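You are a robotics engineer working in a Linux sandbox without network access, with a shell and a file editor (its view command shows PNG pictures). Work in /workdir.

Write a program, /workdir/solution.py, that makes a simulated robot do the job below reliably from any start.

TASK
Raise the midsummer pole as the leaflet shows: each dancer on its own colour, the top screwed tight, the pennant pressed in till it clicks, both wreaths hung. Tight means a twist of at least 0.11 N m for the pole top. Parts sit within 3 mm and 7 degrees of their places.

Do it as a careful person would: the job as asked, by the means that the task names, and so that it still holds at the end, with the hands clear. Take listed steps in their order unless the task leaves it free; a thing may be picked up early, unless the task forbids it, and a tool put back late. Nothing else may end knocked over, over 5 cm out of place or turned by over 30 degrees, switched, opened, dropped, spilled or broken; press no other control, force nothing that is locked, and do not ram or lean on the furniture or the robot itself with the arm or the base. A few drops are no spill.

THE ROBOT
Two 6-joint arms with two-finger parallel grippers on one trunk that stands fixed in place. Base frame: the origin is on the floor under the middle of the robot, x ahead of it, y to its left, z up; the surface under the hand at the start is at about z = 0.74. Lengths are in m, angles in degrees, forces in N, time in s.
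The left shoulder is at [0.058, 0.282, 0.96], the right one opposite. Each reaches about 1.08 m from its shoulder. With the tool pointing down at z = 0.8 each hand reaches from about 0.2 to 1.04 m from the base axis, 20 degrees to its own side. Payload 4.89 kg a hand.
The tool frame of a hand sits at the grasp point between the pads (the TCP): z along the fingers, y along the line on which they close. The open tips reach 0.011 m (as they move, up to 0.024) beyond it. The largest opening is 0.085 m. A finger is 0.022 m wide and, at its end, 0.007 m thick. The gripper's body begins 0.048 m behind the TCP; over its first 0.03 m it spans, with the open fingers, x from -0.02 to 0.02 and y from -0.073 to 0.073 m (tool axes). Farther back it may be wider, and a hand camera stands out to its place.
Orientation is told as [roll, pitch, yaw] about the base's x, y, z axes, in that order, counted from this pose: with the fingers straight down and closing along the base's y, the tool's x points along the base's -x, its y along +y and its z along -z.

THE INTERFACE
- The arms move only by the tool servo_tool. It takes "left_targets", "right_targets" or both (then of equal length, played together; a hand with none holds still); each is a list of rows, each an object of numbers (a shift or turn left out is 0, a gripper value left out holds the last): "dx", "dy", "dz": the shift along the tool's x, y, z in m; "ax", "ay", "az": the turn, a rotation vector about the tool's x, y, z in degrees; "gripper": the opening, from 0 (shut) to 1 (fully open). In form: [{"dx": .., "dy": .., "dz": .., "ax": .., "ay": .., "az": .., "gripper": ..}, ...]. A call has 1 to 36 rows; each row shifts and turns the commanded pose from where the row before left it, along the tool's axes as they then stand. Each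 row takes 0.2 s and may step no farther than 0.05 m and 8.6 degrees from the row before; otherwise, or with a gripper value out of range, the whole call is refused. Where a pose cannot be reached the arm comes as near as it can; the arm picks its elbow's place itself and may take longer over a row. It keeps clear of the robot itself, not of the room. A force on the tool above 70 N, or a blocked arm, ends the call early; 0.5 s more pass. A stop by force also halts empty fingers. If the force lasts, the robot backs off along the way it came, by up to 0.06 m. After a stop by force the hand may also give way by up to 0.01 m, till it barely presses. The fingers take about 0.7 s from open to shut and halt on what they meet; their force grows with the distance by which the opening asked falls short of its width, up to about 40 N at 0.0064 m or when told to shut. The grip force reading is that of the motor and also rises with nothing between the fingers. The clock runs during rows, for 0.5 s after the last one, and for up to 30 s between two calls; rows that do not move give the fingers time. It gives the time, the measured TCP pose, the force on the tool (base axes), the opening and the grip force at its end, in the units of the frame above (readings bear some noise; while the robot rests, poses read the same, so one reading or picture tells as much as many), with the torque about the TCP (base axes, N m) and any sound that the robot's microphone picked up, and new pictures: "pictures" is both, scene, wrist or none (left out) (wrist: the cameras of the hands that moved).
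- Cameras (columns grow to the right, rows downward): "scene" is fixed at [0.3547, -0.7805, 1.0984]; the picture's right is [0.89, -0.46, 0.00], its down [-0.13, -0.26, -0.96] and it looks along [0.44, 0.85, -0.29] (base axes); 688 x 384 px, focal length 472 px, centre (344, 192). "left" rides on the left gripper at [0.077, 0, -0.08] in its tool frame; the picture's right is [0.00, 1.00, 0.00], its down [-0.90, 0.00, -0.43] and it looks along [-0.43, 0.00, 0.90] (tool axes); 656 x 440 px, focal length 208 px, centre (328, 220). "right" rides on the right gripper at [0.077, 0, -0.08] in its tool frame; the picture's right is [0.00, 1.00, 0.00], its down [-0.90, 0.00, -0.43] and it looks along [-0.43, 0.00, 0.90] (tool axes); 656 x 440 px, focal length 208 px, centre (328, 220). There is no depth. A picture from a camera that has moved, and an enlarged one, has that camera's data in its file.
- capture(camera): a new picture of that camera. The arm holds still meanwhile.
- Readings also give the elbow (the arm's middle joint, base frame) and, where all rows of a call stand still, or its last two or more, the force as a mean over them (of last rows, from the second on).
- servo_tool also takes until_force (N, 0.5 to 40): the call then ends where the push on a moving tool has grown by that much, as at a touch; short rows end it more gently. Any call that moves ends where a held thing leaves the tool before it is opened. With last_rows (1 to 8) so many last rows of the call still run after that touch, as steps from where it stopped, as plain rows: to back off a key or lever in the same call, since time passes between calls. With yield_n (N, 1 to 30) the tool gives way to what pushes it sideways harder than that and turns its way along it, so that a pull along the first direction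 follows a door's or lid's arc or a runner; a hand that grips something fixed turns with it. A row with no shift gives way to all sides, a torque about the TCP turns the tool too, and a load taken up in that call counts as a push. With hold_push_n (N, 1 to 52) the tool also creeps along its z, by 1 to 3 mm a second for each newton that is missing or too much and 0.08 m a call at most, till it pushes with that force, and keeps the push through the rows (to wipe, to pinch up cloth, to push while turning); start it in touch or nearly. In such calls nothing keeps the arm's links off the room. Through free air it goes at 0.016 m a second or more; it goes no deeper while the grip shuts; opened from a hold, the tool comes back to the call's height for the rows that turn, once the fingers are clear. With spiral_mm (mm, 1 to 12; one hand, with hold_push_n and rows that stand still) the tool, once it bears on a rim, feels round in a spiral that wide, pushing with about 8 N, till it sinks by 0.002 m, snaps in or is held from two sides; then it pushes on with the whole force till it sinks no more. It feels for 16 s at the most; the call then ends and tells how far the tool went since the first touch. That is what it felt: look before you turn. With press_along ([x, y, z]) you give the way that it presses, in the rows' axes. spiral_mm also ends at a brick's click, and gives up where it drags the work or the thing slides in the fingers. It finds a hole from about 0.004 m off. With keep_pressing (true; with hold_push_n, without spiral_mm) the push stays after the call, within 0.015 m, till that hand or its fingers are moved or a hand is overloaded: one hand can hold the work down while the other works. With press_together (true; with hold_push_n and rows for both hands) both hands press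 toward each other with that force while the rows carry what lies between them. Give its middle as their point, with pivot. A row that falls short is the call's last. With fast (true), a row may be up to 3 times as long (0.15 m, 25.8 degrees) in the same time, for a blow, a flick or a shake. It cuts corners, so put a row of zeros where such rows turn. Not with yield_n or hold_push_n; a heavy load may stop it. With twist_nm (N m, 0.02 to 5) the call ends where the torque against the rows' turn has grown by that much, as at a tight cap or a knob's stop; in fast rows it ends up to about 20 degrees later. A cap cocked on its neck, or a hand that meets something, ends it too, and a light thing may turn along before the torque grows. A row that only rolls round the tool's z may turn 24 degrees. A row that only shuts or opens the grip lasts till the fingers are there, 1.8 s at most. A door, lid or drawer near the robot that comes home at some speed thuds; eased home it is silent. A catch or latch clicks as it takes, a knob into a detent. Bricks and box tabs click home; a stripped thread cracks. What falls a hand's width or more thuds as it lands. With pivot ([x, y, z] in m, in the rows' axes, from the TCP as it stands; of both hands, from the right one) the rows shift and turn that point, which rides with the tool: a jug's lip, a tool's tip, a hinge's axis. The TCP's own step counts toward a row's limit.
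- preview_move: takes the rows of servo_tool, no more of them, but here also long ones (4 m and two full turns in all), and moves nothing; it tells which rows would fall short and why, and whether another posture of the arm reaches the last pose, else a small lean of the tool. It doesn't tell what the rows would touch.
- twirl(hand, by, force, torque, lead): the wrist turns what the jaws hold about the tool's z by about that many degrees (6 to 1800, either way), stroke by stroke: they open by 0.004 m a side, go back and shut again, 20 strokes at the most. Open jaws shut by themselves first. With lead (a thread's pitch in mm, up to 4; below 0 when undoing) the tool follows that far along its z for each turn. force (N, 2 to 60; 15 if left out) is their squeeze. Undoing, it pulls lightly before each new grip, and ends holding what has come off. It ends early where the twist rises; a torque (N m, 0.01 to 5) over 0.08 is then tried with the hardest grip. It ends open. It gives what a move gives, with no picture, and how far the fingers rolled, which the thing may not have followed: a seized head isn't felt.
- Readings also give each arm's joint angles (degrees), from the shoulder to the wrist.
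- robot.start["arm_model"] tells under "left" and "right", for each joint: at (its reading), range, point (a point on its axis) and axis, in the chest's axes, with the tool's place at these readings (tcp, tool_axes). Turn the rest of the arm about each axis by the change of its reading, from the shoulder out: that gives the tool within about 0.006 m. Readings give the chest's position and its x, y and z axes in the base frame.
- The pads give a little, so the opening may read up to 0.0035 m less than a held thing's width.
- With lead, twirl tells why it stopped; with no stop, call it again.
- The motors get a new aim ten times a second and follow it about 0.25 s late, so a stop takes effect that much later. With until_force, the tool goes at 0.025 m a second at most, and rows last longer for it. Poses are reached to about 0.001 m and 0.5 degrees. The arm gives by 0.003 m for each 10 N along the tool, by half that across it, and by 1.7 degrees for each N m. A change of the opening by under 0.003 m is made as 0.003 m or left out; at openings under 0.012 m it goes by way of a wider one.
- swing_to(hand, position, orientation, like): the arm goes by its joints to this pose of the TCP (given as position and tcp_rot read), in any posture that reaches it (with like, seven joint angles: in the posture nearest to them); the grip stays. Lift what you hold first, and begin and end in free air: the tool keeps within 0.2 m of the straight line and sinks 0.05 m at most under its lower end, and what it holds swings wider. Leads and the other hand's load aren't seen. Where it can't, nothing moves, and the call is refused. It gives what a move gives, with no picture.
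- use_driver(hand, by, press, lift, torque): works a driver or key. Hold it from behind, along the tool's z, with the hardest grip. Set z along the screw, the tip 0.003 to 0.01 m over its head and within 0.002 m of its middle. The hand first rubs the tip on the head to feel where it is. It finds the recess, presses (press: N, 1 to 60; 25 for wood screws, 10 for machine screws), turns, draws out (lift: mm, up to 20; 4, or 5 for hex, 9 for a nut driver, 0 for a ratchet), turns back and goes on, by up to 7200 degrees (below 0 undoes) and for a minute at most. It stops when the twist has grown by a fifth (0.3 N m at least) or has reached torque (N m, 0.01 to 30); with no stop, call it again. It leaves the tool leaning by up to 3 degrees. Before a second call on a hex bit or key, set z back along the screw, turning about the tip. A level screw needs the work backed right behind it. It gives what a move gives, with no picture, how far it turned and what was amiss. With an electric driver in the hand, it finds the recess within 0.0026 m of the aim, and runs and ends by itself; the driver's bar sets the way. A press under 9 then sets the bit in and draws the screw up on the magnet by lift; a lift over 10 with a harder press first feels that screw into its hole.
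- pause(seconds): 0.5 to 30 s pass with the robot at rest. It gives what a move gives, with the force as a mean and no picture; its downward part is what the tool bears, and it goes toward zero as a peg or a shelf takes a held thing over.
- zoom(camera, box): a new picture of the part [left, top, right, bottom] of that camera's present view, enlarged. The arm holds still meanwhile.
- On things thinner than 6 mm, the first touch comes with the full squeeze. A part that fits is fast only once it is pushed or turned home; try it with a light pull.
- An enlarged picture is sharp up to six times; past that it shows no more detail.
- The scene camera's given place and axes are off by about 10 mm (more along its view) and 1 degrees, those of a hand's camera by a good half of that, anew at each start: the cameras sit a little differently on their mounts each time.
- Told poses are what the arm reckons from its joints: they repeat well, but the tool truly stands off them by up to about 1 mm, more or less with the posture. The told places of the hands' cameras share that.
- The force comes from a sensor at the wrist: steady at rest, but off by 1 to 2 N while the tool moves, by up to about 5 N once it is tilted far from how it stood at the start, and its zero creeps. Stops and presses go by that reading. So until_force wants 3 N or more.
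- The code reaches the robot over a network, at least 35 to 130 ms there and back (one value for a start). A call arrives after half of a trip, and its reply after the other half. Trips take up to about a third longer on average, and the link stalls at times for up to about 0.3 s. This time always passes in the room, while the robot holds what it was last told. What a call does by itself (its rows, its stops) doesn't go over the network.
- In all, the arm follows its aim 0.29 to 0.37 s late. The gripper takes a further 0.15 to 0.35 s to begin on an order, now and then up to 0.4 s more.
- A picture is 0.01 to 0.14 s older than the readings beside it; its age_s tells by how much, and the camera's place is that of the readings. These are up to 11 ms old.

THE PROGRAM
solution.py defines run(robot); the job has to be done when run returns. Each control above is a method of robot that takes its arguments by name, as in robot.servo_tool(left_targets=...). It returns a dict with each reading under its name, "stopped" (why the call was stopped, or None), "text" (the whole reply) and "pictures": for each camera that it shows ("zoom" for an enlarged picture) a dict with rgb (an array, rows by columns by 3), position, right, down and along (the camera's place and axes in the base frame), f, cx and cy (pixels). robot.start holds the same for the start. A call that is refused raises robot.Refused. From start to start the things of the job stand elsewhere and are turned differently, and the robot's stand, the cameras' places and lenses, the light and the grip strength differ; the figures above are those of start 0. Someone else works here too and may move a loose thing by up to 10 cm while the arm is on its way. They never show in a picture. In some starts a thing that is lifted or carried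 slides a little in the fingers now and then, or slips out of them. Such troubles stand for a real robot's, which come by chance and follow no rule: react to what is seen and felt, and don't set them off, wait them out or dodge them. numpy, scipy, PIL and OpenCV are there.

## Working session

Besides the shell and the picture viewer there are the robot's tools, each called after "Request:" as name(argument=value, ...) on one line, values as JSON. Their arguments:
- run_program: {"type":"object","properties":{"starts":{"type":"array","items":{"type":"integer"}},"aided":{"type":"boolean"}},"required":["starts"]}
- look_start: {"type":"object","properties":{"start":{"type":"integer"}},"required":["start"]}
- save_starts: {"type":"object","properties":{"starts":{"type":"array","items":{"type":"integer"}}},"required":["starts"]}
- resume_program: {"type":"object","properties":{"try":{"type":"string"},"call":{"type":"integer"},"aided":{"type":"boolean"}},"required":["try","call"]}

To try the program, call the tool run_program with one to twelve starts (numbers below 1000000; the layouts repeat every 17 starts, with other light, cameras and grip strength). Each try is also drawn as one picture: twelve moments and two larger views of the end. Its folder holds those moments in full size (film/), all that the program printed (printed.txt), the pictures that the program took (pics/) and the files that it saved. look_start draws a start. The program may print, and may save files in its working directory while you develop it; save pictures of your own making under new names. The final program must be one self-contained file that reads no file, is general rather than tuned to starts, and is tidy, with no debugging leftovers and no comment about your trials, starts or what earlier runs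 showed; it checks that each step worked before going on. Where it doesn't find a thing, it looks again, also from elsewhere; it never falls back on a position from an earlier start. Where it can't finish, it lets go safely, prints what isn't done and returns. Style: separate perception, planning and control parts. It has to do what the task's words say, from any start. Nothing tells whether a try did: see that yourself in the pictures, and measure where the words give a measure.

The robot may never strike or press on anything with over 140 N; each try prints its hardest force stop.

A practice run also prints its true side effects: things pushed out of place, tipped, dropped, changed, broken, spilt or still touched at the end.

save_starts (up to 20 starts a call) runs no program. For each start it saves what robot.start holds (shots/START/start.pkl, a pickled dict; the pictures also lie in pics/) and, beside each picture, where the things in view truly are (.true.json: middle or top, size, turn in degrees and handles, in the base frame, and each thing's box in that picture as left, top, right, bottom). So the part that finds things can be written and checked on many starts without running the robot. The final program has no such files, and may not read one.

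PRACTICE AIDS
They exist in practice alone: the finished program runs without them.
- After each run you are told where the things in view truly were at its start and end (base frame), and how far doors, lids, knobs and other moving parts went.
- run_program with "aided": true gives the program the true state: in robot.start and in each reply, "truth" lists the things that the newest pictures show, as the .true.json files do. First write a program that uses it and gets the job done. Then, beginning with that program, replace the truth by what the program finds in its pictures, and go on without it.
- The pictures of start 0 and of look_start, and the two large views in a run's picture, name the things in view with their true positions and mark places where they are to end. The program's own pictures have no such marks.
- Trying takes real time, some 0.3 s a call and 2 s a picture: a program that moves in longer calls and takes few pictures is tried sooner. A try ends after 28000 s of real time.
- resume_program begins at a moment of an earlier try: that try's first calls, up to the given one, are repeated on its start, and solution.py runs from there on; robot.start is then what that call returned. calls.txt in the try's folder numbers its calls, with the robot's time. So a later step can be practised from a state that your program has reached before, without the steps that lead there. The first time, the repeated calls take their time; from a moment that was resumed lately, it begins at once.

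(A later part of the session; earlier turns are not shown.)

```bash
cd /workdir && cat src/g_job.py
```

```text
# =============================================================================
# THE JOB
# =============================================================================
TABLE_BOX = (138, 15, 518, 270)     # the part of a hand's picture that shows the table from an outlook
OUTLOOKS = [("right", 0.70, -0.33, 0), ("right", 0.70, -0.07, 0), ("left", 0.70, 0.19, 0), ("left", 0.70, 0.47, 0)]
FURTHER_OUTLOOKS = [("right", 0.80, -0.45, 50), ("right", 0.78, 0.08, -50), ("left", 0.78, 0.0, 50),
                    ("left", 0.82, 0.30, 0), ("left", 0.80, 0.62, -50)]
SEEN = 0.6                          # the least merit of a fit that is trusted
LEAD, TWIST = 0.00125, 0.2          # the thread's lead, and the twist to which the top is tightened (N m)
RETRIES = [(0, 0), (0, 0), (1, 0), (-1, 0), (0, 1), (0, -1), (2, 0), (-2, 0)]   # offsets for a part that will not go in


class Job:
    """Sees, plans and acts, step by step, and checks each step."""

    def __init__(self, robot):
        readings = dict(robot.start)
        self.hands = {side: Hand(robot, side, readings) for side in SIDES}
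        self.eyes = {side: Eye(robot, self.hands[side]) for side in SIDES}
        self.scene = Scene()
        self.site = None            # where the foot is to stand
        self.tight = False
        self.surveys = 0

    # ----- getting about

    def travel(self, hand, goal, scene=None):
        """Takes a hand to a pose through free air, once the other one is out of the way."""
        scene = scene or self.scene
        other = self.hands[other_side(hand.side)]
        for mover, there in ((other, scene.stays[other.side]), (hand, goal)):
            if gap(mover.aim, there)[0] > 0.01 or mover is hand:
                load = apply(mover.held, PARTS[mover.holds].model.cloud[::3]) if mover.holds else None
                legs = scene.room(mover.side).route(mover.aim, there, mover.opening, load)
                if legs is None:
                    raise Mishap(f"the {mover.side} arm finds no free way")
                mover.follow(legs)

    def park(self):
        self.travel(self.hands["left"], parked("left"))

    # ----- looking

    def survey(self, outlooks):
        """Pictures of the table from above: enlarged ones, and whole ones."""
        near, wide = [], []
        for side, x, y, yaw in outlooks:
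            self.travel(self.hands[side], pose((x, y, 1.1), tool_axes(yaw, 16)))
            near.append(self.eyes[side].view(TABLE_BOX))
            wide.append(self.eyes[side].view())
        return near, wide

    def calibrate(self, side):
        """Works out a camera's mount by looking at the foot from all sides, well above all that is not yet known."""
        hand, eye, scene = self.hands[side], self.eyes[side], self.scene
        aloft, sightings = scene.copy(), []
        aloft.table += 0.215
        for tool in calibration_poses(aloft, side):
            self.travel(hand, tool, aloft)
            view = eye.view_of("foot", scene.frames["foot"], 0.03)
            found = find(screened([view], scene, "foot"), scene, "foot", around(scene.frames["foot"][:3, 3], 0.09))
            found = found and fit_part([view], "foot", found.frame, (0.015, 0.015, 0.015, 2, 2, 2), COARSE)
            if found and found.support > 0.4:
                sightings.append((view.tool, inverse(view.camera) @ found.frame))
        mount, foot, miss = calibrate(sightings, scene.frames["foot"]) if len(sightings) > 3 else (None, None, np.inf)
        if miss > 0.002:
            raise Mishap("the pictures of the foot do not agree")
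        eye.mount, eye.calibrated = mount, True
        scene.frames["foot"], scene.table = foot, foot[2, 3]

    def take_stock(self):
        """Looks over the table, and finds each thing that is not where it was believed to be."""
        scene = self.scene
        near, wide = self.survey(OUTLOOKS)
        if not all(eye.calibrated for eye in self.eyes.values()):
            scene.frames.clear()
            if self.seek(["leaflet", "foot"], near, wide).count("foot"):
                self.seek(["foot"], *self.survey(FURTHER_OUTLOOKS))
            for side in SIDES:
                if "foot" in scene.frames and not self.eyes[side].calibrated:
                    self.calibrate(side)
            scene.frames.clear()
            for views in (near, wide):
                for view, (side, *_) in zip(views, OUTLOOKS):
                    view.camera, view.tints, view.explained = view.tool @ self.eyes[side].mount, None, 0
        else:
            self.forget_moved(near)
        if set(self.seek(SEARCH_ORDER, near, wide)) - set(FIXTURES):
            more_near, more_wide = self.survey(FURTHER_OUTLOOKS)
            missing = set(self.seek(SEARCH_ORDER, near + more_near, wide + more_wide)) - set(FIXTURES)
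            if missing:
                raise Mishap("not found: " + ", ".join(sorted(missing)))
        self.surveys += 1

    def forget_moved(self, views):
        scene = self.scene
        if "foot" in scene.frames:
            found = find(screened(views, scene, "foot", *scene.fitted), scene, "foot",
                         around(scene.frames["foot"][:3, 3], 0.2))
            if found:
                scene.move_foot(found.frame)
            for view in views:
                view.tints, view.explained = None, 0
        for name in [name for name in scene.frames if name in ORDER and looks_gone(views, scene, name)]:
            scene.forget(name)

    def seek(self, names, near, wide):
        """Finds those of the things whose places are not known; gives the names of those still missing."""
        scene = self.scene
        for name in names:
            if name not in scene.frames:
                views = screened(wide if name == "leaflet" else near, scene)
                allowed = region((0.6, -0.55), (1.3, 0.85) if name in FIXTURES else (1.1, 0.7))
                found = find(views, scene, name, allowed, fallen=self.surveys > 0)
                if found:
                    scene.frames[name] = found.frame
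        left, right = WREATHS
        if left in scene.frames and right in scene.frames and not {left, right} & set(scene.fitted):
            scene.frames[right], scene.frames[left] = sorted((scene.frames[left], scene.frames[right]),
                                                             key=lambda frame: frame[1, 3])
        return [name for name in names if name not in scene.frames]

    def look_at(self, hand, name, spread, frame=None):
        """A close look at a thing that is not in the hand. Gives its Fit, or None if it isn't there."""
        frame = self.scene.frames[name] if frame is None else frame
        view = self.eyes[hand.side].view_of(name, frame)
        found = fit_part(screened([view], self.scene, name), name, frame, spread, pivot=frame[:3, 3])
        return found if merit_of(found) > SEEN else None

    def look_at_foot(self, hand):
        """Notes how the foot has shifted, if it is in sight."""
        frame = self.scene.frames["foot"]
        view = self.eyes[hand.side].view_of("foot", frame)
        found = fit_part(screened([view], self.scene, "foot"), "foot", frame, ON_LEVEL, COARSE)
        if merit_of(found) > SEEN:
            self.scene.move_foot(found.frame)

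    def look_in_hand(self, hand, grip):
        """Notes how the held part sits in the fingers."""
        frame = hand.tool @ hand.held
        view = self.eyes[hand.side].view_of(hand.holds, frame)
        view.screens = view.in_hand[:1]
        found = pose_in_hand(view, hand.holds, frame, grip.point)
        if found.support > 0.25:
            hand.held = inverse(view.tool) @ found.frame

    # ----- taking and putting

    def grasp(self, hand, name, carry):
        """Shuts the fingers on a part. Tells False, having touched nothing, if it needs a new plan."""
        scene, grip = self.scene, carry.grip
        planned, back = scene.frames[name], stand_off(name, grip)
        self.travel(hand, backed(planned @ grip.tool, back))
        hand.open(grip.width + carry.spare)
        if name == "foot" or name in scene.fitted:
            self.look_at_foot(hand)
        if name != "foot":
            found = self.look_at(hand, name, IN_SEAT if name in scene.fitted else ON_LEVEL)
            if found is None:
                raise Mishap(f"the {name} is not where it was")
            scene.frames[name] = found.frame
        if gap(scene.frames[name], planned)[0] > 0.006 or gap(scene.frames[name], planned)[1] > 8:
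            return False
        tool = scene.frames[name] @ grip.tool
        hand.move(backed(tool, back))
        if hand.feel(back * tool[:3, 2], 5):
            short = gap(hand.tool, tool)[0]
            hand.move(backed(hand.aim, 0.001 if short < 0.003 else back - short), 0.25)
            if short >= 0.003:
                raise Mishap(f"the fingers met something on their way to the {name}")
        hand.shut()
        if abs(hand.opening - grip.width) > 0.004:
            self.release(hand, back, grip.width + carry.spare)
            raise Mishap(f"the fingers missed the {name}")
        return True

    def release(self, hand, back, width):
        hand.open(width)
        hand.move(backed(hand.aim, back), 0.3)

    def lift(self, hand, name):
        hand.holds, hand.held = name, inverse(hand.tool) @ self.scene.frames[name]
        self.scene.forget(name)
        if hand.feel(lift_for(name) * Z, 12):
            raise Mishap(f"the {name} is stuck")

    def set_aside(self, name, carry):
        """Moves a part to a handier place on the table."""
        hand, part, grip = self.hands[carry.side], PARTS[name], carry.grip
        if not self.grasp(hand, name, carry):
            return
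        self.lift(hand, name)
        planned = carry.goal @ grip.tool
        self.travel(hand, shifted(planned, 0.025 * Z))
        self.look_in_hand(hand, grip)
        goal = part.nearest(planned @ hand.held, carry.goal)
        hand.move(shifted(goal @ inverse(hand.held), 0.008 * Z))
        hand.feel(-0.014 * Z, 3, 0.002)
        self.release(hand, stand_off(name, grip), grip.width + 0.008)
        found = self.look_at(hand, name, ON_LEVEL, goal)
        if found is None:
            raise Mishap(f"the {name} did not stay where it was put")
        self.scene.frames[name] = part.squared(found.frame)

    def slide_foot(self, carry):
        """Drags the foot to its site."""
        hand, scene = self.hands[carry.side], self.scene
        name = "pole" if "pole" in scene.fitted else "foot"
        if not self.grasp(hand, name, carry):
            return
        start = scene.frames["foot"]
        tool = inverse(start) @ shifted(hand.aim, 0.0005 * Z)
        hand.follow([[between(start, carry.goal, share) @ tool for share in np.linspace(0, 1, 9)]], 0.3)
        scene.move_foot(carry.goal)
        self.release(hand, stand_off(name, carry.grip), carry.grip.width + carry.spare)
        self.look_at_foot(hand)

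    def look_at_parent(self, hand, name):
        parent = PARTS[name].parent
        if parent == "foot":
            self.look_at_foot(hand)
        else:
            found = self.look_at(hand, parent, IN_SEAT)
            if found:
                self.scene.frames[parent] = found.frame

    def seating(self, hand, planned):
        """The tool's pose, near the planned one, at which the held part sits in its place; and the way in."""
        seats, way = self.scene.seats(hand.holds)
        return PARTS[hand.holds].nearest(planned @ hand.held, seats[0]) @ inverse(hand.held), way

    def insert(self, hand, grip, planned):
        """Brings the held part before its place, lines it up by sight, and feels it in."""
        name = hand.holds
        entry = PARTS[name].entry
        tool, way = self.seating(hand, planned)
        self.travel(hand, shifted(tool, -(entry + 0.025) * way))
        self.look_in_hand(hand, grip)
        self.look_at_foot(hand)
        tool, way = self.seating(hand, planned)
        if name == "crossbar":
            aside = -np.sign(tool[0, 1]) * 0.028 * tool[:3, 1]
            hand.move(shifted(tool, aside - (entry + 0.01) * way))
            self.look_at_parent(hand, name)
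        for attempt, offset in enumerate(RETRIES):
            hand.move(shifted(self.seating(hand, planned)[0], -(entry + 0.006) * way))
            self.look_in_hand(hand, grip)
            if name != "crossbar":
                self.look_at_parent(hand, name)
            tool, way = self.seating(hand, planned)
            across = axes_from(way, tool[:3, 1] if abs(tool[:3, 1] @ way) < 0.7 else tool[:3, 0])
            tool = shifted(tool, across[:, :2] @ offset * 0.0008)
            hand.trim(shifted(tool, -(entry + 0.003) * way))
            touched = hand.feel((entry + 0.003 + 0.004 * (name not in WREATHS)) * way, 4, 0.002)
            short = (tool[:3, 3] - hand.tool[:3, 3]) @ way
            if not touched or short < 0.003:
                return
            hand.move(shifted(hand.aim, -(entry + 0.006 - short) * way), 0.25)
        raise Mishap(f"the {name} does not go in")

    def press_home(self, hand):
        """Pushes the held pennant down till it clicks."""
        start, unloaded = hand.aim, hand.read("wrist_force")[2]
        for depth in np.arange(0.002, 0.021, 0.002):
            hand.play([shifted(start, -depth * Z)] * 2)
            clicked = hand.heard("snap") or hand.heard("click")
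            if clicked or hand.read("wrist_force")[2] - unloaded > 32:
                break
        hand.move(pose(hand.tool[:3, 3], hand.aim[:3, :3]), 0.25)
        return clicked

    def fit_in(self, name, carry):
        """Takes a part to its place, and checks that it sits there."""
        hand, part, grip, scene = self.hands[carry.side], PARTS[name], carry.grip, self.scene
        if not self.grasp(hand, name, carry):
            return
        self.lift(hand, name)
        self.insert(hand, grip, carry.goal @ grip.tool)
        if name == "pennant":
            self.press_home(hand)
        if name in WREATHS:
            hand.move(shifted(hand.aim, -0.0025 * Z), 0.25)
        frame = hand.tool @ hand.held
        self.release(hand, stand_off(name, grip), grip.width + 0.008)
        seat = part.nearest(frame, scene.seats(name)[0][0])
        seat = shifted(seat, -0.003 * Z * (name in WREATHS))
        found = self.look_at(hand, name, ANYHOW if name in WREATHS else IN_SEAT, seat)
        if found is None:
            raise Mishap(f"the {name} is not in its place")
        scene.frames[name] = found.frame
        scene.fitted.append(name)

    # ----- screwing

    def tighten(self):
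        """Screws the top down with one hand while the other holds the pole."""
        scene = self.scene
        hold = best_screwing(scene)
        if hold is None:
            raise Mishap("the hands cannot reach the pole and its top")
        holder, hand = self.hands[hold.side], self.hands[other_side(hold.side)]
        if not self.grasp(holder, "pole", hold):
            return
        scene.stays[holder.side] = holder.aim
        back, wide = stand_off("top", SCREW_GRIP), SCREW_GRIP.width + 0.008
        self.travel(hand, rolled(hand.side, backed(scene.frames["top"] @ SCREW_GRIP.tool, back), -160))
        hand.open(wide)
        found = self.look_at(hand, "top", IN_SEAT)
        if found is None:
            raise Mishap("the top is not on the pole")
        place, axis = apply(found.frame, SCREW_GRIP.tool[:3, 3]), scene.frames["pole"][:3, 2]
        hand.trim(backed(pose(place, axes_from(-axis, hand.aim[:3, 1])), back))
        if hand.feel(-back * axis, 5):
            raise Mishap("the fingers met something on their way to the top")
        turned_by, seated, twists = 0.0, False, [0.0]
        for _ in range(12):
            idle = hand.read("moment") @ axis
            hand.shut()
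            first = hand.roll
            if not seated:
                seated = hand.roll_by(160 - hand.roll, 10, hold_push_n=3, twist_nm=0.06)
                hand.aim = hand.tool
            while seated and hand.roll < 160 and np.mean(twists[-2:]) < TWIST:
                hand.roll_by(5, 2.5)
                hand.rest()
                twists.append(hand.read("moment") @ axis - idle)
            turned_by += hand.roll - first
            hand.open(wide)
            if np.mean(twists[-2:]) >= TWIST:
                break
            hand.roll_by(-160 - hand.roll, 22)
            hand.trim(pose(place - min(THREAD_START, LEAD * turned_by / 360) * axis, axes_from(-axis, hand.aim[:3, 1])))
        hand.move(backed(hand.aim, back), 0.3)
        self.tight = np.mean(twists[-2:]) >= TWIST
        scene.frames["top"] = shifted(found.frame, -THREAD_START * axis)
        self.release(holder, stand_off("pole", hold.grip), hold.grip.width + hold.spare)
        scene.stays[holder.side] = hand.aim
        scene.stays[hand.side] = hand.aim
        self.travel(holder, parked(holder.side))
        scene.stays = {side: parked(side) for side in SIDES}
        self.look_at_foot(hand)

    # ----- the order of things

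    def bring_foot(self):
        """Does one thing toward having the foot where both hands reach it; tells False if nothing is left to do."""
        scene = self.scene
        if self.site is not None:
            distance, angle = gap(scene.frames["foot"], self.site)
            if distance < 0.015 and angle < 10:
                return False
        site, blockers = plan_site(scene)
        carry = site is not None and (carry_aside(scene, blockers[0], site[:3, 3]) if blockers
                                      else best_slide(scene, site))
        self.site = site if carry else scene.frames["foot"]
        if carry and blockers:
            self.set_aside(blockers[0], carry)
        elif carry:
            self.slide_foot(carry)
        return True

    def advance(self):
        """Does the next step of the leaflet, or what must be done to make it possible."""
        scene = self.scene
        if self.bring_foot():
            return
        if "top" in scene.fitted and not self.tight:
            return self.tighten()
        waiting = [name for name in ORDER if name not in scene.fitted]
        dancers = [name for name in waiting if name in DANCERS]
        early = dancers or (["crossbar", "top", *WREATHS] if waiting[0] == "pole" else waiting[:1])
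        carries = {name: carry_home(scene, name, limit=7) for name in early}
        for name in early:
            aside = not carries[name] and carry_aside(scene, name)
            if aside:
                return self.set_aside(name, aside)
        options = [(carries.get(name) or carry_home(scene, name, limit=16), name) for name in dancers or waiting[:1]]
        carry, name = min(options, key=lambda option: option[0].cost if option[0] else np.inf)
        if carry is None:
            raise Mishap(f"no hand can bring the {name} to its place")
        self.fit_in(name, carry)

    def left_to_do(self):
        return [name for name in ORDER if name not in self.scene.fitted] + ["tightening the top"] * (not self.tight)

    def carry_out(self):
        self.take_stock()
        for _ in range(40):
            if self.left_to_do():
                self.advance()
        self.park()


def run(robot):
    Job(robot).carry_out()
```

```bash
cd /workdir && cat src/f_control.py src/d2_sight.py
```

```text
# =============================================================================
# CONTROL: moving and gripping
# =============================================================================
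STRIDE, SWING = 0.04, 8.0       # the most that one row shifts and turns in free air


class Mishap(Exception):
    """A step did not go as it should."""


def eased(way, pace):
    """Poses, one for each row, that follow a line of poses and start and stop gently."""
    steps = [max(moved / STRIDE, turning / SWING) / pace + 1e-9 for moved, turning in map(gap, way, way[1:])]
    marks = np.r_[0, np.cumsum(steps)]
    if marks[-1] < 0.05:
        return way[-1:]
    count = int(np.ceil(marks[-1])) + 3
    speeds = np.minimum(1, (np.minimum(np.arange(count), np.arange(count)[::-1]) + 0.5) / 3)
    along = np.interp(np.cumsum(speeds) / speeds.sum() * marks[-1], marks, np.arange(len(way)))
    indices = np.minimum(along.astype(int), len(way) - 2)
    return [between(way[index], way[index + 1], at - index) for index, at in zip(indices, along)]


class Hand:
    """An arm with its gripper."""

    def __init__(self, robot, side, readings):
        self.robot, self.side = robot, side
        self.readings = readings            # the robot's last reply, shared by both hands
        self.aim = self.tool                # the commanded pose
        self.holds, self.held = None, None  # the name of the part in the fingers, and its pose in the tool's frame

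    def read(self, name):
        return np.array(self.readings[f"{self.side}_{name}"], float)

    @property
    def tool(self):
        rot = Rotation.from_euler("xyz", self.read("tcp_rot"), degrees=True).as_matrix()
        return pose(self.read("position"), rot @ DOWN)

    @property
    def opening(self):
        return float(self.read("opening"))

    @property
    def roll(self):
        return float(self.read("joint angles")[-1])

    def heard(self, sound):
        return any(sound in line for line in self.readings["text"].split("\n") if line.startswith("heard"))

    def send(self, rows, **options):
        """Plays the rows; tells whether the robot stopped before their end."""
        self.readings.update(self.robot.servo_tool(**{self.side + "_targets": rows}, **options))
        if self.holds and self.opening < 0.002:
            name, self.holds, self.aim = self.holds, None, self.tool
            raise Mishap(f"the {name} slipped out of the fingers")
        return bool(self.readings["stopped"])

    def play(self, poses, **options):
        """Takes the tool through the poses, one in each row; tells whether it was stopped."""
        for first in range(0, len(poses), 36):
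            rows = []
            for there in poses[first:first + 36]:
                step, self.aim = inverse(self.aim) @ there, there
                values = np.r_[step[:3, 3], turn_vector(step[:3, :3])]
                rows.append(dict(zip(("dx", "dy", "dz", "ax", "ay", "az"), map(float, values))))
            if self.send(rows, **options):
                self.aim = self.tool
                return True
        return False

    def follow(self, legs, pace=1.0):
        """Moves through free air along legs, each a list of poses, and comes to rest."""
        poses = [self.aim]
        for leg in legs:
            poses += eased(poses[-1:] + leg, pace)
        goal = poses[-1]
        if self.play(poses[1:] + [goal] * 2) or gap(self.tool, goal)[0] > 0.008:
            self.aim = self.tool
            raise Mishap(f"the {self.side} arm was held up")
        if gap(self.tool, goal)[0] > 0.001:
            self.aim = pose(self.tool[:3, 3], self.aim[:3, :3])
            self.play([goal] * 2)

    def move(self, goal, pace=0.5):
        self.follow([[goal]], pace)

    def trim(self, goal):
        """Moves to a near pose, and takes out what the arm falls short of it."""
        self.move(goal, 0.25)
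        for _ in range(3):
            distance, angle = gap(self.tool, goal)
            if distance > 0.0004 or angle > 0.3:
                self.play([goal @ inverse(self.tool) @ self.aim] * 2)

    def feel(self, shift, force, step=0.004):
        """Moves straight on till something pushes back with that force; tells whether it did."""
        count = int(norm(shift) / step) + 1
        poses = [shifted(self.aim, shift * (index + 1) / count) for index in range(count)]
        return self.play(poses, until_force=force)

    def rest(self):
        self.play([self.aim] * 2)

    def open(self, width):
        self.holds = None
        self.send([{"gripper": min(width / OPEN, 1.0)}])

    def shut(self):
        self.send([{"gripper": 0.0}])

    def roll_by(self, angle, step, lead=0.0, **options):
        """Rolls the tool about its z, following a thread of that lead; tells whether it was stopped."""
        count = int(abs(angle) / step) + 1
        shares = np.arange(1, count + 1) / count
        return self.play([self.aim @ pose(lead * angle * share / 360 * Z, turn(Z, angle * share)) for share in shares],
                         **options)


# =============================================================================
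# PERCEPTION: the hand cameras' mounts, and where the things are
# =============================================================================
CAMERA = pose((0.0765, 0, -0.08), axes_from((-0.4292, 0, 0.9032), (-0.9032, 0, -0.4292)))   # as built, tool frame
SEARCH_ORDER = [*FIXTURES, "foot", *list(DANCERS)[:-1], "crossbar", *WREATHS, "pole", "pennant", "top", "white dancer"]
COARSE, FINE = (0.012, 0.006, 0.003, 0.0015, 0.0008, 0.0005), (0.003, 0.0015, 0.0008, 0.0005)

# How far a pose may be off: three shifts and three turns.
ON_LEVEL = (0.005, 0.005, 0.0001, 0.2, 0.2, 6)      # lying on the table (base axes)
IN_SEAT = (0.002, 0.002, 0.0001, 0.7, 0.7, 2)       # fitted (base axes)
ANYHOW = (0.006, 0.006, 0.006, 8, 8, 8)
FIRM = (0.0015, 0.001, 0.0001, 1, 0.3, 3)           # held as it was taken (tool axes)
SLID = (0.006, 0.001, 0.006, 2, 15, 5)              # moved between the pads (tool axes)


def merit_of(found):
    return np.nan_to_num(found.score) + found.support


def screened(views, scene, *left_out):
    """The views, told which of the known things may stand in the way."""
    for view in views:
        view.screens = view.in_hand + scene.others(*left_out)
    return views


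def fit_part(views, name, frame, spread, reaches=COARSE[1:], axes=np.eye(3), pivot=None):
    """Fits a part's pose; a round one keeps its spin, whichever way its pattern faces."""
    part = PARTS[name]
    spin = 40.0 * (len(part.looks) > 1)
    found = max((fit(views, part.model, frame @ look, spread, reaches, axes, pivot, spin) for look in part.looks),
                key=merit_of)
    found.frame = part.nearest(frame, found.frame)
    return found


def region(low, high):
    return lambda points: ((points[:, :2] > low) & (points[:, :2] < high)).all(axis=1)


def around(place, distance):
    return region(place[:2] - distance, place[:2] + distance)


def find(views, scene, name, allowed, fallen=False):
    """Seeks a thing that lies about, within the allowed region. Gives its Fit, or None."""
    part, large = PARTS[name], name in FIXTURES
    rests = [shifted(rest, scene.table * Z) for rest in part.laid + part.fallen * fallen]
    entries = search(views, part.model, rests, part.key, allowed, 0.007 if large else 0.003)
    if large:
        return Fit(entries[0][1], 1.0, entries[0][0]) if entries and entries[0][0] > 0.35 else None
    fits = [fit_part(views, name, frame, ON_LEVEL, COARSE[1:4]) for score, frame in entries[:5] if score > 0.25]
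    best = max(fits, key=merit_of, default=None)
    if best is None or merit_of(best) < 0.7:
        return None
    best.frame = part.squared(best.frame)
    return best


def looks_gone(views, scene, name):
    """Whether the views show plainly that a thing is not where it is believed to be."""
    part = PARTS[name]
    views = screened(views, scene, name)
    if not resemblance(views, part.model, scene.frames[name]) < 0.4:
        return False
    found = fit_part(views, name, scene.frames[name], ON_LEVEL, COARSE[1:4])
    return merit_of(found) < 0.55 or gap(found.frame, scene.frames[name])[0] > 0.006


def calibrate(sightings, foot):
    """A camera's mount and the foot's pose, from pairs of a tool pose and the foot's pose as that camera saw it.

    Also gives the largest miss that is left."""
    def solved(x):
        return CAMERA @ pose(x[:3] * MM, turn(x[3:6])), pose(foot[:3, 3] + x[6:9] * MM, turn(Z, x[9]) @ foot[:3, :3])

    def misses(x):
        mount, frame = solved(x)
        errors = [inverse(frame) @ tool @ mount @ seen for tool, seen in sightings]
        return np.array([np.r_[apply(error, FOOT_TOP * Z) - FOOT_TOP * Z, turn_vector(error[:3, :3])]
                         for error in errors])

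    def weighed(x):
        return np.r_[(misses(x) / np.repeat([0.0004, 0.15], 3)).ravel(), x[:6] / np.repeat([8, 0.8], 3), x[8] / 3]

    x = least_squares(weighed, np.zeros(10), loss="soft_l1").x
    return (*solved(x), np.linalg.norm(misses(x)[:, :3], axis=1).max())


def pose_in_hand(view, name, frame, touch):
    """Fits a held part, which may have slid or swung about the point where the pads touch it."""
    axes, pivot = view.tool[:3, :3], apply(frame, touch)
    spread = np.array(FIRM) * ((1, 1, 1, 1, 1, 0.1) if name == "pole" else 1)
    firm = fit_part([view], name, frame, spread, FINE, axes, pivot)
    swings = (0,) if firm.support > 0.75 else (0, 8, -8, 20, -20)
    slid = max((fit_part([view], name, turned(frame, turn(axes[:, 1], swing), pivot), SLID, COARSE, axes, pivot)
                for swing in swings), key=merit_of)
    return slid if merit_of(slid) > merit_of(firm) + 0.12 else firm


class Eye:
    """A hand's camera."""

    def __init__(self, robot, hand):
        self.robot, self.hand = robot, hand
        self.mount, self.calibrated = CAMERA, False
        self.table_colour = None
        self.lens = View(robot.start["pictures"][hand.side], CAMERA, (1, 1, 1))

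    def view(self, box=None):
        """A new picture: the whole, or the box (left, top, right, bottom) of it enlarged."""
        if box is None:
            picture = self.robot.capture(camera=self.hand.side)["pictures"][self.hand.side]
        else:
            picture = self.robot.zoom(camera=self.hand.side, box=[float(side) for side in box])["pictures"]["zoom"]
        if self.table_colour is None:
            self.table_colour = np.median(np.asarray(picture["rgb"])[100:380, 130:530, :3].reshape(-1, 3), axis=0)
        view = View(picture, self.hand.tool @ self.mount, self.table_colour)
        view.tool = self.hand.tool
        view.in_hand = [(fingers_model(self.hand.opening), view.tool)]
        if self.hand.holds:
            view.in_hand.append((PARTS[self.hand.holds].model, view.tool @ self.hand.held))
        return view

    def view_of(self, name, frame, margin=0.012):
        """A new picture, enlarged round a thing."""
        self.lens.camera = self.hand.tool @ self.mount
        pixels, depths = self.lens.project(apply(frame, PARTS[name].model.points))
        pad, size = margin * self.lens.f / max(depths.mean(), 0.05), self.lens.size
        low, high = np.clip([pixels.min(axis=0) - pad, pixels.max(axis=0) + pad], 0, size)
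        half = size / 2 * max(((high - low) / size).max(), 1 / 6)
        if half[0] > 0.47 * size[0]:
            return self.view()
        middle = np.clip((low + high) / 2, half, size - half)
        return self.view(np.r_[middle - half, middle + half])
```

```bash
cd /workdir && cat src/a_geometry.py src/b_mesh.py src/c_parts.py src/c2_table.py
```

```text
"""Raises the midsummer pole: dancers, pole, crossbar, top, pennant, wreaths."""
import functools
import itertools
from collections import namedtuple

import cv2
import numpy as np
from scipy.optimize import least_squares
from scipy.spatial import cKDTree
from scipy.spatial.transform import Rotation

# =============================================================================
# GEOMETRY: poses are 4 x 4 matrices, lengths in m, angles in degrees
# =============================================================================
MM = 0.001
X, Y, Z = np.eye(3)
DOWN = np.diag([-1.0, 1.0, -1.0])       # tool axes at roll = pitch = yaw = 0


def norm(v):
    return float(np.linalg.norm(v))


def unit(v):
    return np.asarray(v, float) / max(norm(v), 1e-12)


def wrap(angle, period=360.0):
    return (angle + period / 2) % period - period / 2


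def heading(v):
    return float(np.degrees(np.arctan2(v[1], v[0])))


def level(angle):
    """The level unit vector with that heading."""
    return np.array([np.cos(np.radians(angle)), np.sin(np.radians(angle)), 0.0])


def angle_between(a, b):
    return float(np.degrees(np.arccos(np.clip(unit(a) @ unit(b), -1, 1))))


def turn(axis, angle=1.0):
    """Rotation matrix of the rotation vector axis * angle."""
    return cv2.Rodrigues(np.asarray(axis, float) * np.radians(angle))[0]


def turn_vector(rot):
    return np.degrees(Rotation.from_matrix(rot).as_rotvec())


def turn_onto(a, b):
    """The least rotation that takes direction a to direction b."""
    return turn(unit(np.cross(a, b)), angle_between(a, b))


def pose(place=(0, 0, 0), rot=None):
    out = np.eye(4)
    out[:3, 3] = place
    if rot is not None:
        out[:3, :3] = rot
    return out


def inverse(frame):
    return pose(-frame[:3, :3].T @ frame[:3, 3], frame[:3, :3].T)


def apply(frame, points):
    return np.asarray(points, float) @ frame[:3, :3].T + frame[:3, 3]


def shifted(frame, shift):
    """The pose moved by a shift given in base axes."""
    return pose(frame[:3, 3] + shift, frame[:3, :3])


def backed(tool, distance):
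    """The pose moved back along its own z."""
    return shifted(tool, -distance * tool[:3, 2])


def turned(frame, rot, centre):
    """The pose turned about a point; rot and centre are in base axes."""
    return pose(centre + rot @ (frame[:3, 3] - centre), rot @ frame[:3, :3])


def gap(a, b):
    """Distance and angle between two poses."""
    return norm(a[:3, 3] - b[:3, 3]), norm(turn_vector(a[:3, :3].T @ b[:3, :3]))


def between(a, b, share):
    """The pose that lies that share of the straight way from a to b."""
    rot = a[:3, :3] @ turn(turn_vector(a[:3, :3].T @ b[:3, :3]), share)
    return pose(a[:3, 3] + share * (b[:3, 3] - a[:3, 3]), rot)


def axes_from(z, y):
    """Right-handed axes with this z, and a y as near to the given one as may be."""
    z = unit(z)
    x = unit(np.cross(y, z))
    return np.column_stack([x, np.cross(z, x), z])


def tool_axes(yaw, lean=0.0):
    """Tool pointing down, leaning away from its camera's side by lean."""
    return turn(Z, yaw) @ turn(Y, -lean) @ DOWN


# =============================================================================
# MODELS: the parts as coloured triangle meshes (drawn in mm)
# =============================================================================
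PAINTS = ("green", "leaf", "wood", "brass", "dark", "skin", "red", "blue", "yellow", "purple", "white",
          "brown", "slate", "hidden")
PAINT = {name: index for index, name in enumerate(PAINTS)}


def skin_over(rings, paints, closed=True):
    """Triangles between successive rings of points; one paint for each band."""
    rings = np.asarray(rings, float)
    count = rings.shape[1]
    here = np.arange(count if closed else count - 1)
    ahead = (here + 1) % count
    faces, colours = [], []
    for band in range(len(rings) - 1):
        low, high = band * count, (band + 1) * count
        faces += [np.c_[low + here, low + ahead, high + ahead], np.c_[low + here, high + ahead, high + here]]
        colours += [PAINT[paints if isinstance(paints, str) else paints[band]]] * (2 * len(here))
    return rings.reshape(-1, 3), np.vstack(faces), np.array(colours)


def lathe(profile, paints, sides=24):
    """Solid of revolution about z; the profile lists (radius, height) from below."""
    angles = np.arange(sides) * 2 * np.pi / sides
    return skin_over([np.c_[r * np.cos(angles), r * np.sin(angles), np.full(sides, z)] for r, z in profile], paints)


def block(profile, paints):
    """Solid of rectangular section; the profile lists (half length, half width, height)."""
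    return skin_over([[(a, b, z), (-a, b, z), (-a, -b, z), (a, -b, z)] for a, b, z in profile], paints)


def box(half_length, half_width, low, high, paint):
    return block([(0, 0, low), (half_length, half_width, low), (half_length, half_width, high), (0, 0, high)], paint)


def torus(radius, tube, paint, sides=24, facets=8):
    angles = np.arange(facets + 1) * 2 * np.pi / facets
    return lathe(zip(radius + tube * np.cos(angles), tube * np.sin(angles)), paint, sides)


def garland(start, end, tube, turns):
    """Two cords wound about z, from one (radius, height) to another."""
    rings = []
    for t in np.linspace(0, 1, 12 * turns + 1):
        radius, height = np.array(start) * (1 - t) + np.array(end) * t
        out = level(360 * turns * t)
        along = unit(np.cross(Z, out) * 2 * np.pi * radius * turns + Z * (end[1] - start[1]))
        across = np.cross(along, out)
        rings.append([radius * out + Z * height + tube * way for way in (0.8 * out, across, -0.8 * out, -across)])
    return [placed(skin_over(rings, "leaf"), rot=turn(Z, side)) for side in (0, 180)]


def placed(piece, place=(0, 0, 0), rot=None):
    return apply(pose(place, rot), piece[0]), piece[1], piece[2]


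class Model:
    """A mesh with its edges, and points spread over its surface."""

    def __init__(self, *pieces):
        points, faces, paints = [], [], []
        for piece_points, piece_faces, piece_paints in pieces:
            _, first, same = np.unique(np.round(piece_points, 5) + 0.0, axis=0, return_index=True, return_inverse=True)
            order = np.argsort(first)
            merged = np.argsort(order)[same.ravel()][piece_faces]
            whole = (merged != np.roll(merged, 1, axis=1)).all(axis=1)
            faces.append(merged[whole] + sum(map(len, points)))
            paints.append(piece_paints[whole])
            points.append(piece_points[first[order]] * MM)
        self.points, self.faces, self.paints = np.vstack(points), np.vstack(faces), np.concatenate(paints)
        corners = self.points[self.faces]
        normals = np.cross(corners[:, 1] - corners[:, 0], corners[:, 2] - corners[:, 0])
        self.areas = np.linalg.norm(normals, axis=1) / 2
        self.normals = normals / np.maximum(2 * self.areas, 1e-15)[:, None]
        self.middles = corners.mean(axis=1)
        self.centre = (self.points.min(axis=0) + self.points.max(axis=0)) / 2
        self.radius = np.linalg.norm(self.points - self.centre, axis=1).max()
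        sharing = {}
        for index, face in enumerate(self.faces):
            for a, b in zip(face, np.roll(face, 1)):
                sharing.setdefault((min(a, b), max(a, b)), []).append(index)
        self.edges = np.array(list(sharing))
        self.edge_faces = np.array([(pair[0], pair[-1]) for pair in sharing.values()])
        self.spots, self.spot_faces = self.spread(700)
        self.cloud = self.spread(int(np.clip(self.areas.sum() / 0.0035 ** 2, 100, 1500)))[0]
        self.grain = 0.35 * np.sqrt(self.areas.sum() / len(self.cloud))

    def spread(self, count):
        """Points spread evenly over the surface, and the faces they lie on."""
        steps = (np.arange(count) + 0.5) / count
        faces = np.searchsorted(np.cumsum(self.areas) / self.areas.sum(), steps)
        u, v = np.sqrt((np.arange(count) * 0.754877) % 1), (np.arange(count) * 0.569840) % 1
        weights = np.c_[1 - u, u * (1 - v), u * v]
        return np.einsum("nk,nkd->nd", weights, self.points[self.faces[faces]]), faces


COLOURS = ("purple", "red", "blue", "yellow", "white")      # in their order round the foot
PEG_RING, PEG_ANGLES, FOOT_TOP, PEG_TOP = 0.053, (18, 90, 162, 234, 306), 0.022, 0.032
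TENON, SHOULDER, STUD_TOP = 0.0175, 0.1675, 0.1915          # heights on the pole
BAR_THICK, PIN_START, PIN_END = 0.012, 0.065, 0.0847
HOOK = 0.0723                                               # from the crossbar's middle to a hung eyelet's
TOP_HEIGHT, SOCKET = 0.0546, 0.016
THREAD_START = 0.0037                                       # how far the top stands over its seat before it is turned
EYE = 0.0353                                                # from a wreath's middle to its eyelet's


def foot_model():
    pieces = [lathe([(0, 0), (75, 0), (75, 19.8), (72.8, 22), (0, 22)], "green", 48),
              block([(8.1, 5.1, 22.05), (0, 0, 22.05)], "dark")]
    for colour, angle in zip(COLOURS, PEG_ANGLES):
        place = PEG_RING / MM * level(angle)
        pieces.append(placed(lathe([(15.05, 22.1), (0, 22.1)], colour, 32), place))
        pieces.append(placed(lathe([(4.2, 22), (4.2, 31), (3, 32.2), (0, 32.2)], "hidden", 8), place))
    return Model(*pieces)


def dancer_model(colour):
    profile = [(0, 0), (11.9, 0), (11.3, 17), (11.15, 19.85), (9.6, 29.7), (5.6, 34.8), (8.65, 38.8), (8.65, 46.3),
               (4, 52.1), (0, 52.1)]
    return Model(lathe(profile, [colour, colour, "dark", colour, colour] + ["skin"] * 4),
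                 placed(torus(8, 1.35, "leaf", 16, 4), (0, 0, 48.55)))


def pole_model():
    return Model(block([(0, 0, 0), (7, 4, 0), (7.8, 4.8, 1), (7.8, 4.8, 17.5)], "wood"),
                 lathe([(0, 17.5), (10.5, 17.5), (9.5, 167.5), (0, 167.5)], "wood"),
                 box(6.4, 3.9, 167.5, 177.6, "wood"),
                 lathe([(2.75, 177.6), (2.75, 190.3), (1.8, 191.5), (0, 191.5)], "brass", 12),
                 *garland((10.7, 21.3), (9.85, 163.2), 1.65, 4))


def crossbar_model():
    pin = lathe([(2.85, 65), (2.85, 78), (4, 82.4), (2.5, 84.7), (0, 84.7)], "brass", 12)
    wood = block([(0, 0, 0), (6.85, 4.3, 0), (63.9, 9, 0), (64.9, 10, 1), (64.9, 10, 11), (63.9, 9, 12),
                  (6.85, 4.3, 12), (0, 0, 12)], ["dark"] + ["green"] * 5 + ["dark"])
    return Model(wood, placed(pin, (0, 0, 6), turn(Y, 90)), placed(pin, (0, 0, 6), turn(Y, -90)))


def top_model():
    profile = [(0, 0), (3, 0), (13, 0), (13, 19.7), (8.6, 26.1), (8.6, 42.7), (10.4, 44.7), (10.4, 53.1), (8.9, 54.6),
               (3.2, 54.6), (0, 54.6)]
    return Model(lathe(profile, ["dark"] + ["wood"] * 4 + ["brass"] * 4 + ["dark"]),
                 *garland((9.2, 25.7), (9, 40.7), 1.75, 1))


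def cloth(corners, paint):
    """A flat piece, 2 mm thick, in the x-z plane."""
    middle = np.mean(corners, axis=0)
    rings = [[(x, y, z) for x, z in ring] for ring, y in
             (([middle] * 4, 1), (corners, 1), (corners, -1), ([middle] * 4, -1))]
    return skin_over(rings, paint)


def pennant_model():
    return Model(lathe([(0, 0), (3, 0), (3, 56.8), (4, 60.9), (2.4, 64), (0, 64)], "white", 12),
                 cloth([(3, 28.5), (52, 41), (52, 42.3), (3, 42.3)], "yellow"),
                 cloth([(3, 42.3), (52, 42.3), (52, 43.6), (3, 57)], "blue"))


def wreath_model():
    """The ring lies in the x-z plane; the eyelet is up, and its bore runs along x."""
    eyelet = lathe([(6.6, -4), (8.2, -4), (8.2, 4), (6.6, 4), (6.6, -4)], "brass", 20)
    pieces = [placed(torus(23.05, 5, "leaf", 16, 8), rot=turn(X, 90)), placed(eyelet, (0, 0, EYE / MM), turn(Y, 90))]
    for index, side in itertools.product(range(8), (90, -90)):
        flower = lathe([(0, 4.1), (3.7, 5.1), (0, 6.1)], "white" if index % 2 else "yellow", 8)
        pieces.append(placed(flower, turn(Y, 45 * index) @ (23.05 * Z), turn(X, side)))
    return Model(*pieces)


def rack_model():
    return Model(box(64, 22, 0, 24, "brown"))


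def stand_model():
    pin = lathe([(3, 50), (3, 65), (4, 68), (0, 70)], "brass", 8)
    return Model(box(30, 22, 0, 10, "brown"), box(8, 8, 10, 107, "brown"), box(50, 8, 107, 119, "brown"),
                 placed(pin, (0, 0, 113), turn(Y, 90)), placed(pin, (0, 0, 113), turn(Y, -90)))


def feeder_model():
    return Model(box(60, 54, 0, 74, "slate"), placed(box(38, 57, 74.5, 75.5, "white"), (0, -28, 0)))


def leaflet_model():
    """The leaning sheet with its large green figures; y points away from the reader."""
    pieces = [placed(box(210, 150, -2, 0, "white"), (0, 150, 0))]
    for x, y, wide, high in ((139, 68, 40, 40), (-160, 194, 36, 21), (20, 33, 30, 16)):
        points, faces, paints = lathe([(1, 0.2), (0, 0.2)], "green")
        pieces.append((points * (wide, high, 1) + (x, y, 0), faces, paints))
    return Model(*[placed(piece, rot=turn(X, 63)) for piece in pieces])


def tip_reach(width):
    """How far the finger tips stand out beyond the TCP at that opening."""
    return np.sqrt(0.057 ** 2 - (width / 2 - 0.005) ** 2) - 0.0325


def fingers_model(width):
    """What the hand puts in its own camera's way (tool frame)."""
    half, tip = width / 2 / MM, tip_reach(width) / MM
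    pieces = [box(20, 45, -110, -47, "hidden")]
    for side in (1, -1):
        pieces.append(placed(box(11, 6.5, tip - 37, tip, "hidden"), (0, side * (half + 6.5), 0)))
        pieces.append(placed(box(16, 17, -90, tip - 35, "hidden"), (0, side * (half + 17), 0)))
    return Model(*pieces)



# =============================================================================
# THE PARTS: how each lies about, how it may be held, and where it belongs
# =============================================================================
Grip = namedtuple("Grip", "tool width cost point")      # tool pose and point of touch, both in the part's frame
TIP_GAP = 0.0015                                        # between a finger's corner and what lies under it


def grips_at(point, closing, approach, width, depth, cost, aside=0.0):
    """The two grips, camera to either side, whose tips reach depth beyond the point."""
    place = point + approach * (depth - tip_reach(width)) + aside * np.cross(closing, approach)
    return [Grip(pose(place, axes_from(approach, way * closing)), width, cost, point) for way in (1, -1)]


def flat_grips(point, closing, down, width, floor, tilts, cost=0.0):
    """Grips, tilted about the closing line, on a part whose point lies only floor above the ground."""
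    grips = []
    for tilt in tilts:
        aside, slant = np.clip(0.00025 * tilt, -0.005, 0.005), np.radians(abs(tilt))
        depth = (floor - TIP_GAP - (0.011 - abs(aside)) * np.sin(slant)) / np.cos(slant)
        grips += grips_at(point, closing, turn(closing, tilt) @ down, width, depth, cost + abs(tilt) / 10, aside)
    return grips


def round_grips(width, ways, count=12, first=0.0):
    """Grips from all round on a turned part; ways lists (tilt from its axis, height, depth, cost)."""
    grips = []
    for (tilt, height, depth, cost), index in itertools.product(ways, range(count)):
        closing = level(first + 360 * index / count)
        both = grips_at(height * Z, closing, turn(closing, tilt) @ -Z, width, depth, cost)
        grips += both if tilt else both[:1]
    return grips


def end_grips(length):
    """Grips by both ends on a turned part that lies on its side."""
    return flat_grips(length / 2 * Z, Z, turn(Y, -3) @ X, length, 0.0105, (0, 15, -15, 30, -30, 45, -45), 2)


def resting(model, rot=np.eye(3), lift=0.0):
    """The model, so turned, with its middle over the origin and its lowest point at lift."""
    middle = rot @ model.centre
    return pose((-middle[0], -middle[1], lift - (model.points @ rot[2]).min()), rot)


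def spins(count):
    return [pose(rot=turn(Z, 360 * index / count)) for index in range(count)]


class Part:
    """What is known of a thing beforehand."""

    def __init__(self, model, key):
        self.model = model
        self.key = key                  # the paint by which it is sought
        self.laid = [resting(model)]    # how it is laid out for the job
        self.fallen = []                # how else it may come to lie
        self.grips = []                 # by which it can be fitted
        self.spare_grips = []           # by which it can only be moved about
        self.twins = spins(1)           # the turns that leave it the same
        self.looks = spins(1)           # those of them that change its pattern
        self.parent, self.seat = None, None
        self.entry = 0.0                # the length of the straight move into its seat

    @property
    def round(self):
        return len(self.twins) > 4

    def lying(self, slope, angles=(0,)):
        return [resting(self.model, turn(Y, slope) @ turn(Z, angle)) for angle in angles]

    def squared(self, frame):
        """A round part's pose, spun so that its y is level; it is that to which its grips refer."""
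        if not self.round:
            return frame
        return pose(frame[:3, 3], axes_from(frame[:3, 2], Y if abs(frame[2, 2]) > 0.9 else np.cross(Z, frame[:3, 2])))

    def nearest(self, frame, goal):
        """Of the poses that are the same as goal for this part, the one that is turned least from frame."""
        if self.round:
            return pose(goal[:3, 3], turn_onto(frame[:3, 2], goal[:3, 2]) @ frame[:3, :3])
        return min((goal @ twin for twin in self.twins), key=lambda same: gap(frame, same)[1])


def foot_part():
    part = Part(foot_model(), "purple")
    pegs = [PEG_RING * level(angle) + (FOOT_TOP + 0.006) * Z for angle in PEG_ANGLES]
    for a, b in zip(pegs, pegs[1:] + pegs[:1]):
        part.grips += flat_grips((a + b) / 2, unit(b - a), -Z, 0.0701, 0.006, (0, 10, -10, 20, -20))
    return part


def dancer_part(colour, angle):
    part = Part(dancer_model(colour), "skin" if colour == "white" else colour)
    part.fallen, part.twins = part.lying(92), spins(12)
    part.grips = round_grips(0.0228, ((0, 0.017, 0.0094, 0), (15, 0.017, 0.008, 0.7), (30, 0.017, 0.007, 1.5),
                                      (45, 0.013, 0.003, 3)))
    part.spare_grips = end_grips(0.052) + round_grips(0.0228, ((70, 0.016, 0.005, 2), (90, 0.016, 0.009, 1)))
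    part.spare_grips += round_grips(0.0228, ((38, 0.02, 0.008, 3), (46, 0.022, 0.008, 3.5), (55, 0.022, 0.008, 4)), 24)
    part.parent, part.seat, part.entry = "foot", pose(PEG_RING * level(angle) + FOOT_TOP * Z), PEG_TOP - FOOT_TOP
    return part


def pole_part():
    part = Part(pole_model(), "brass")
    part.laid, part.fallen, part.twins = [resting(part.model, lift=0.0065)], part.lying(90, (0, 45, 90, 135)), spins(2)
    part.grips = round_grips(0.0204, ((0, 0.143, 0.0174, 0), (20, 0.143, 0.012, 1.5), (45, 0.135, 0.0015, 4),
                                      (70, 0.135, 0.005, 4), (90, 0.135, 0.008, 4)), 16, 11.25)
    part.parent, part.seat, part.entry = "foot", pose((FOOT_TOP - TENON) * Z), TENON
    return part


def crossbar_part():
    part = Part(crossbar_model(), "brass")
    part.twins, tilts = spins(2), (0, 15, -15, 30, -30)
    part.grips = flat_grips(0.006 * Z, Y, -Z, 0.0199, 0.0055, tilts)
    for along in (0.03, -0.03, 0.05, -0.05):
        part.spare_grips += flat_grips(0.006 * Z + along * X, Y, -Z, 0.0199, 0.0055, tilts, 40 * abs(along))
    part.parent, part.seat, part.entry = "pole", pose(SHOULDER * Z), STUD_TOP - SHOULDER
    return part


def top_part():
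    part = Part(top_model(), "brass")
    part.laid, part.fallen = part.lying(94, (0, 60, 120)), [resting(part.model)]
    part.twins, part.looks = spins(12), spins(6)[:3]
    part.grips = round_grips(0.0259, ((0, 0.012, 0.0074, 0), (20, 0.012, 0.006, 1), (48, 0.012, 0.0035, 2),
                                      (66, 0.013, 0.006, 2), (86, 0.014, 0.009, 2)))
    part.spare_grips = end_grips(TOP_HEIGHT) + round_grips(0.0259, ((106, 0.013, 0.006, 2), (126, 0.012, 0.004, 3)))
    height = SHOULDER + BAR_THICK + THREAD_START
    part.parent, part.seat, part.entry = "pole", pose(height * Z), STUD_TOP - height
    return part


def pennant_part():
    part = Part(pennant_model(), "blue")
    part.laid = [resting(part.model, lift=0.005)]
    part.grips = flat_grips(0.04 * Z, Y, -Z, 0.006, 0.0185, (0, 15, -15))
    part.parent, part.seat, part.entry = "top", pose((TOP_HEIGHT - SOCKET) * Z), SOCKET
    return part


def wreath_part():
    part = Part(wreath_model(), "yellow")
    part.laid, part.twins = [resting(part.model, turn(X, 86))], spins(2)
    for bore in (X, -X):
        down, middle = turn(bore, -4) @ np.cross(Z, bore), np.zeros(3)
        part.grips += flat_grips(middle, bore, down, 0.056, 0.007, (0, -10, -20))
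        for angle in (0, 22.5, -22.5, 45, -45):
            part.spare_grips += flat_grips(middle, turn(down, angle) @ bore, down, 0.056, 0.007,
                                           (0, 10, -10, 20, -20), abs(angle) / 45)
        for angle in range(45, 316, 45):
            out = turn(down, angle) @ np.cross(bore, down)
            part.spare_grips += flat_grips(0.0212 * out, out, down, 0.0135, 0.007, (0, 15, -15, 28, -28), 2)
    part.parent, part.seat = "crossbar", pose((HOOK, 0, BAR_THICK / 2 - 0.0007 - EYE))
    part.entry = PIN_END - HOOK + 0.004
    return part


FIXTURES = {"leaflet": Part(leaflet_model(), "green"), "rack": Part(rack_model(), "brown"),
            "stand": Part(stand_model(), "brown"), "feeder": Part(feeder_model(), "slate")}
DANCERS = {colour + " dancer": dancer_part(colour, angle) for colour, angle in zip(COLOURS, PEG_ANGLES)}
WREATHS = dict.fromkeys(("left wreath", "right wreath"), wreath_part())
PARTS = {**FIXTURES, "foot": foot_part(), **DANCERS, "pole": pole_part(), "crossbar": crossbar_part(),
         "top": top_part(), "pennant": pennant_part(), **WREATHS}
ORDER = [name for name, part in PARTS.items() if part.parent]
POLE_HOLDS = round_grips(0.0204, ((70, 0.115, 0.0124, 0), (58, 0.112, 0.0124, 1)), 16, 11.25)
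SCREW_GRIP = PARTS["top"].grips[0]
```

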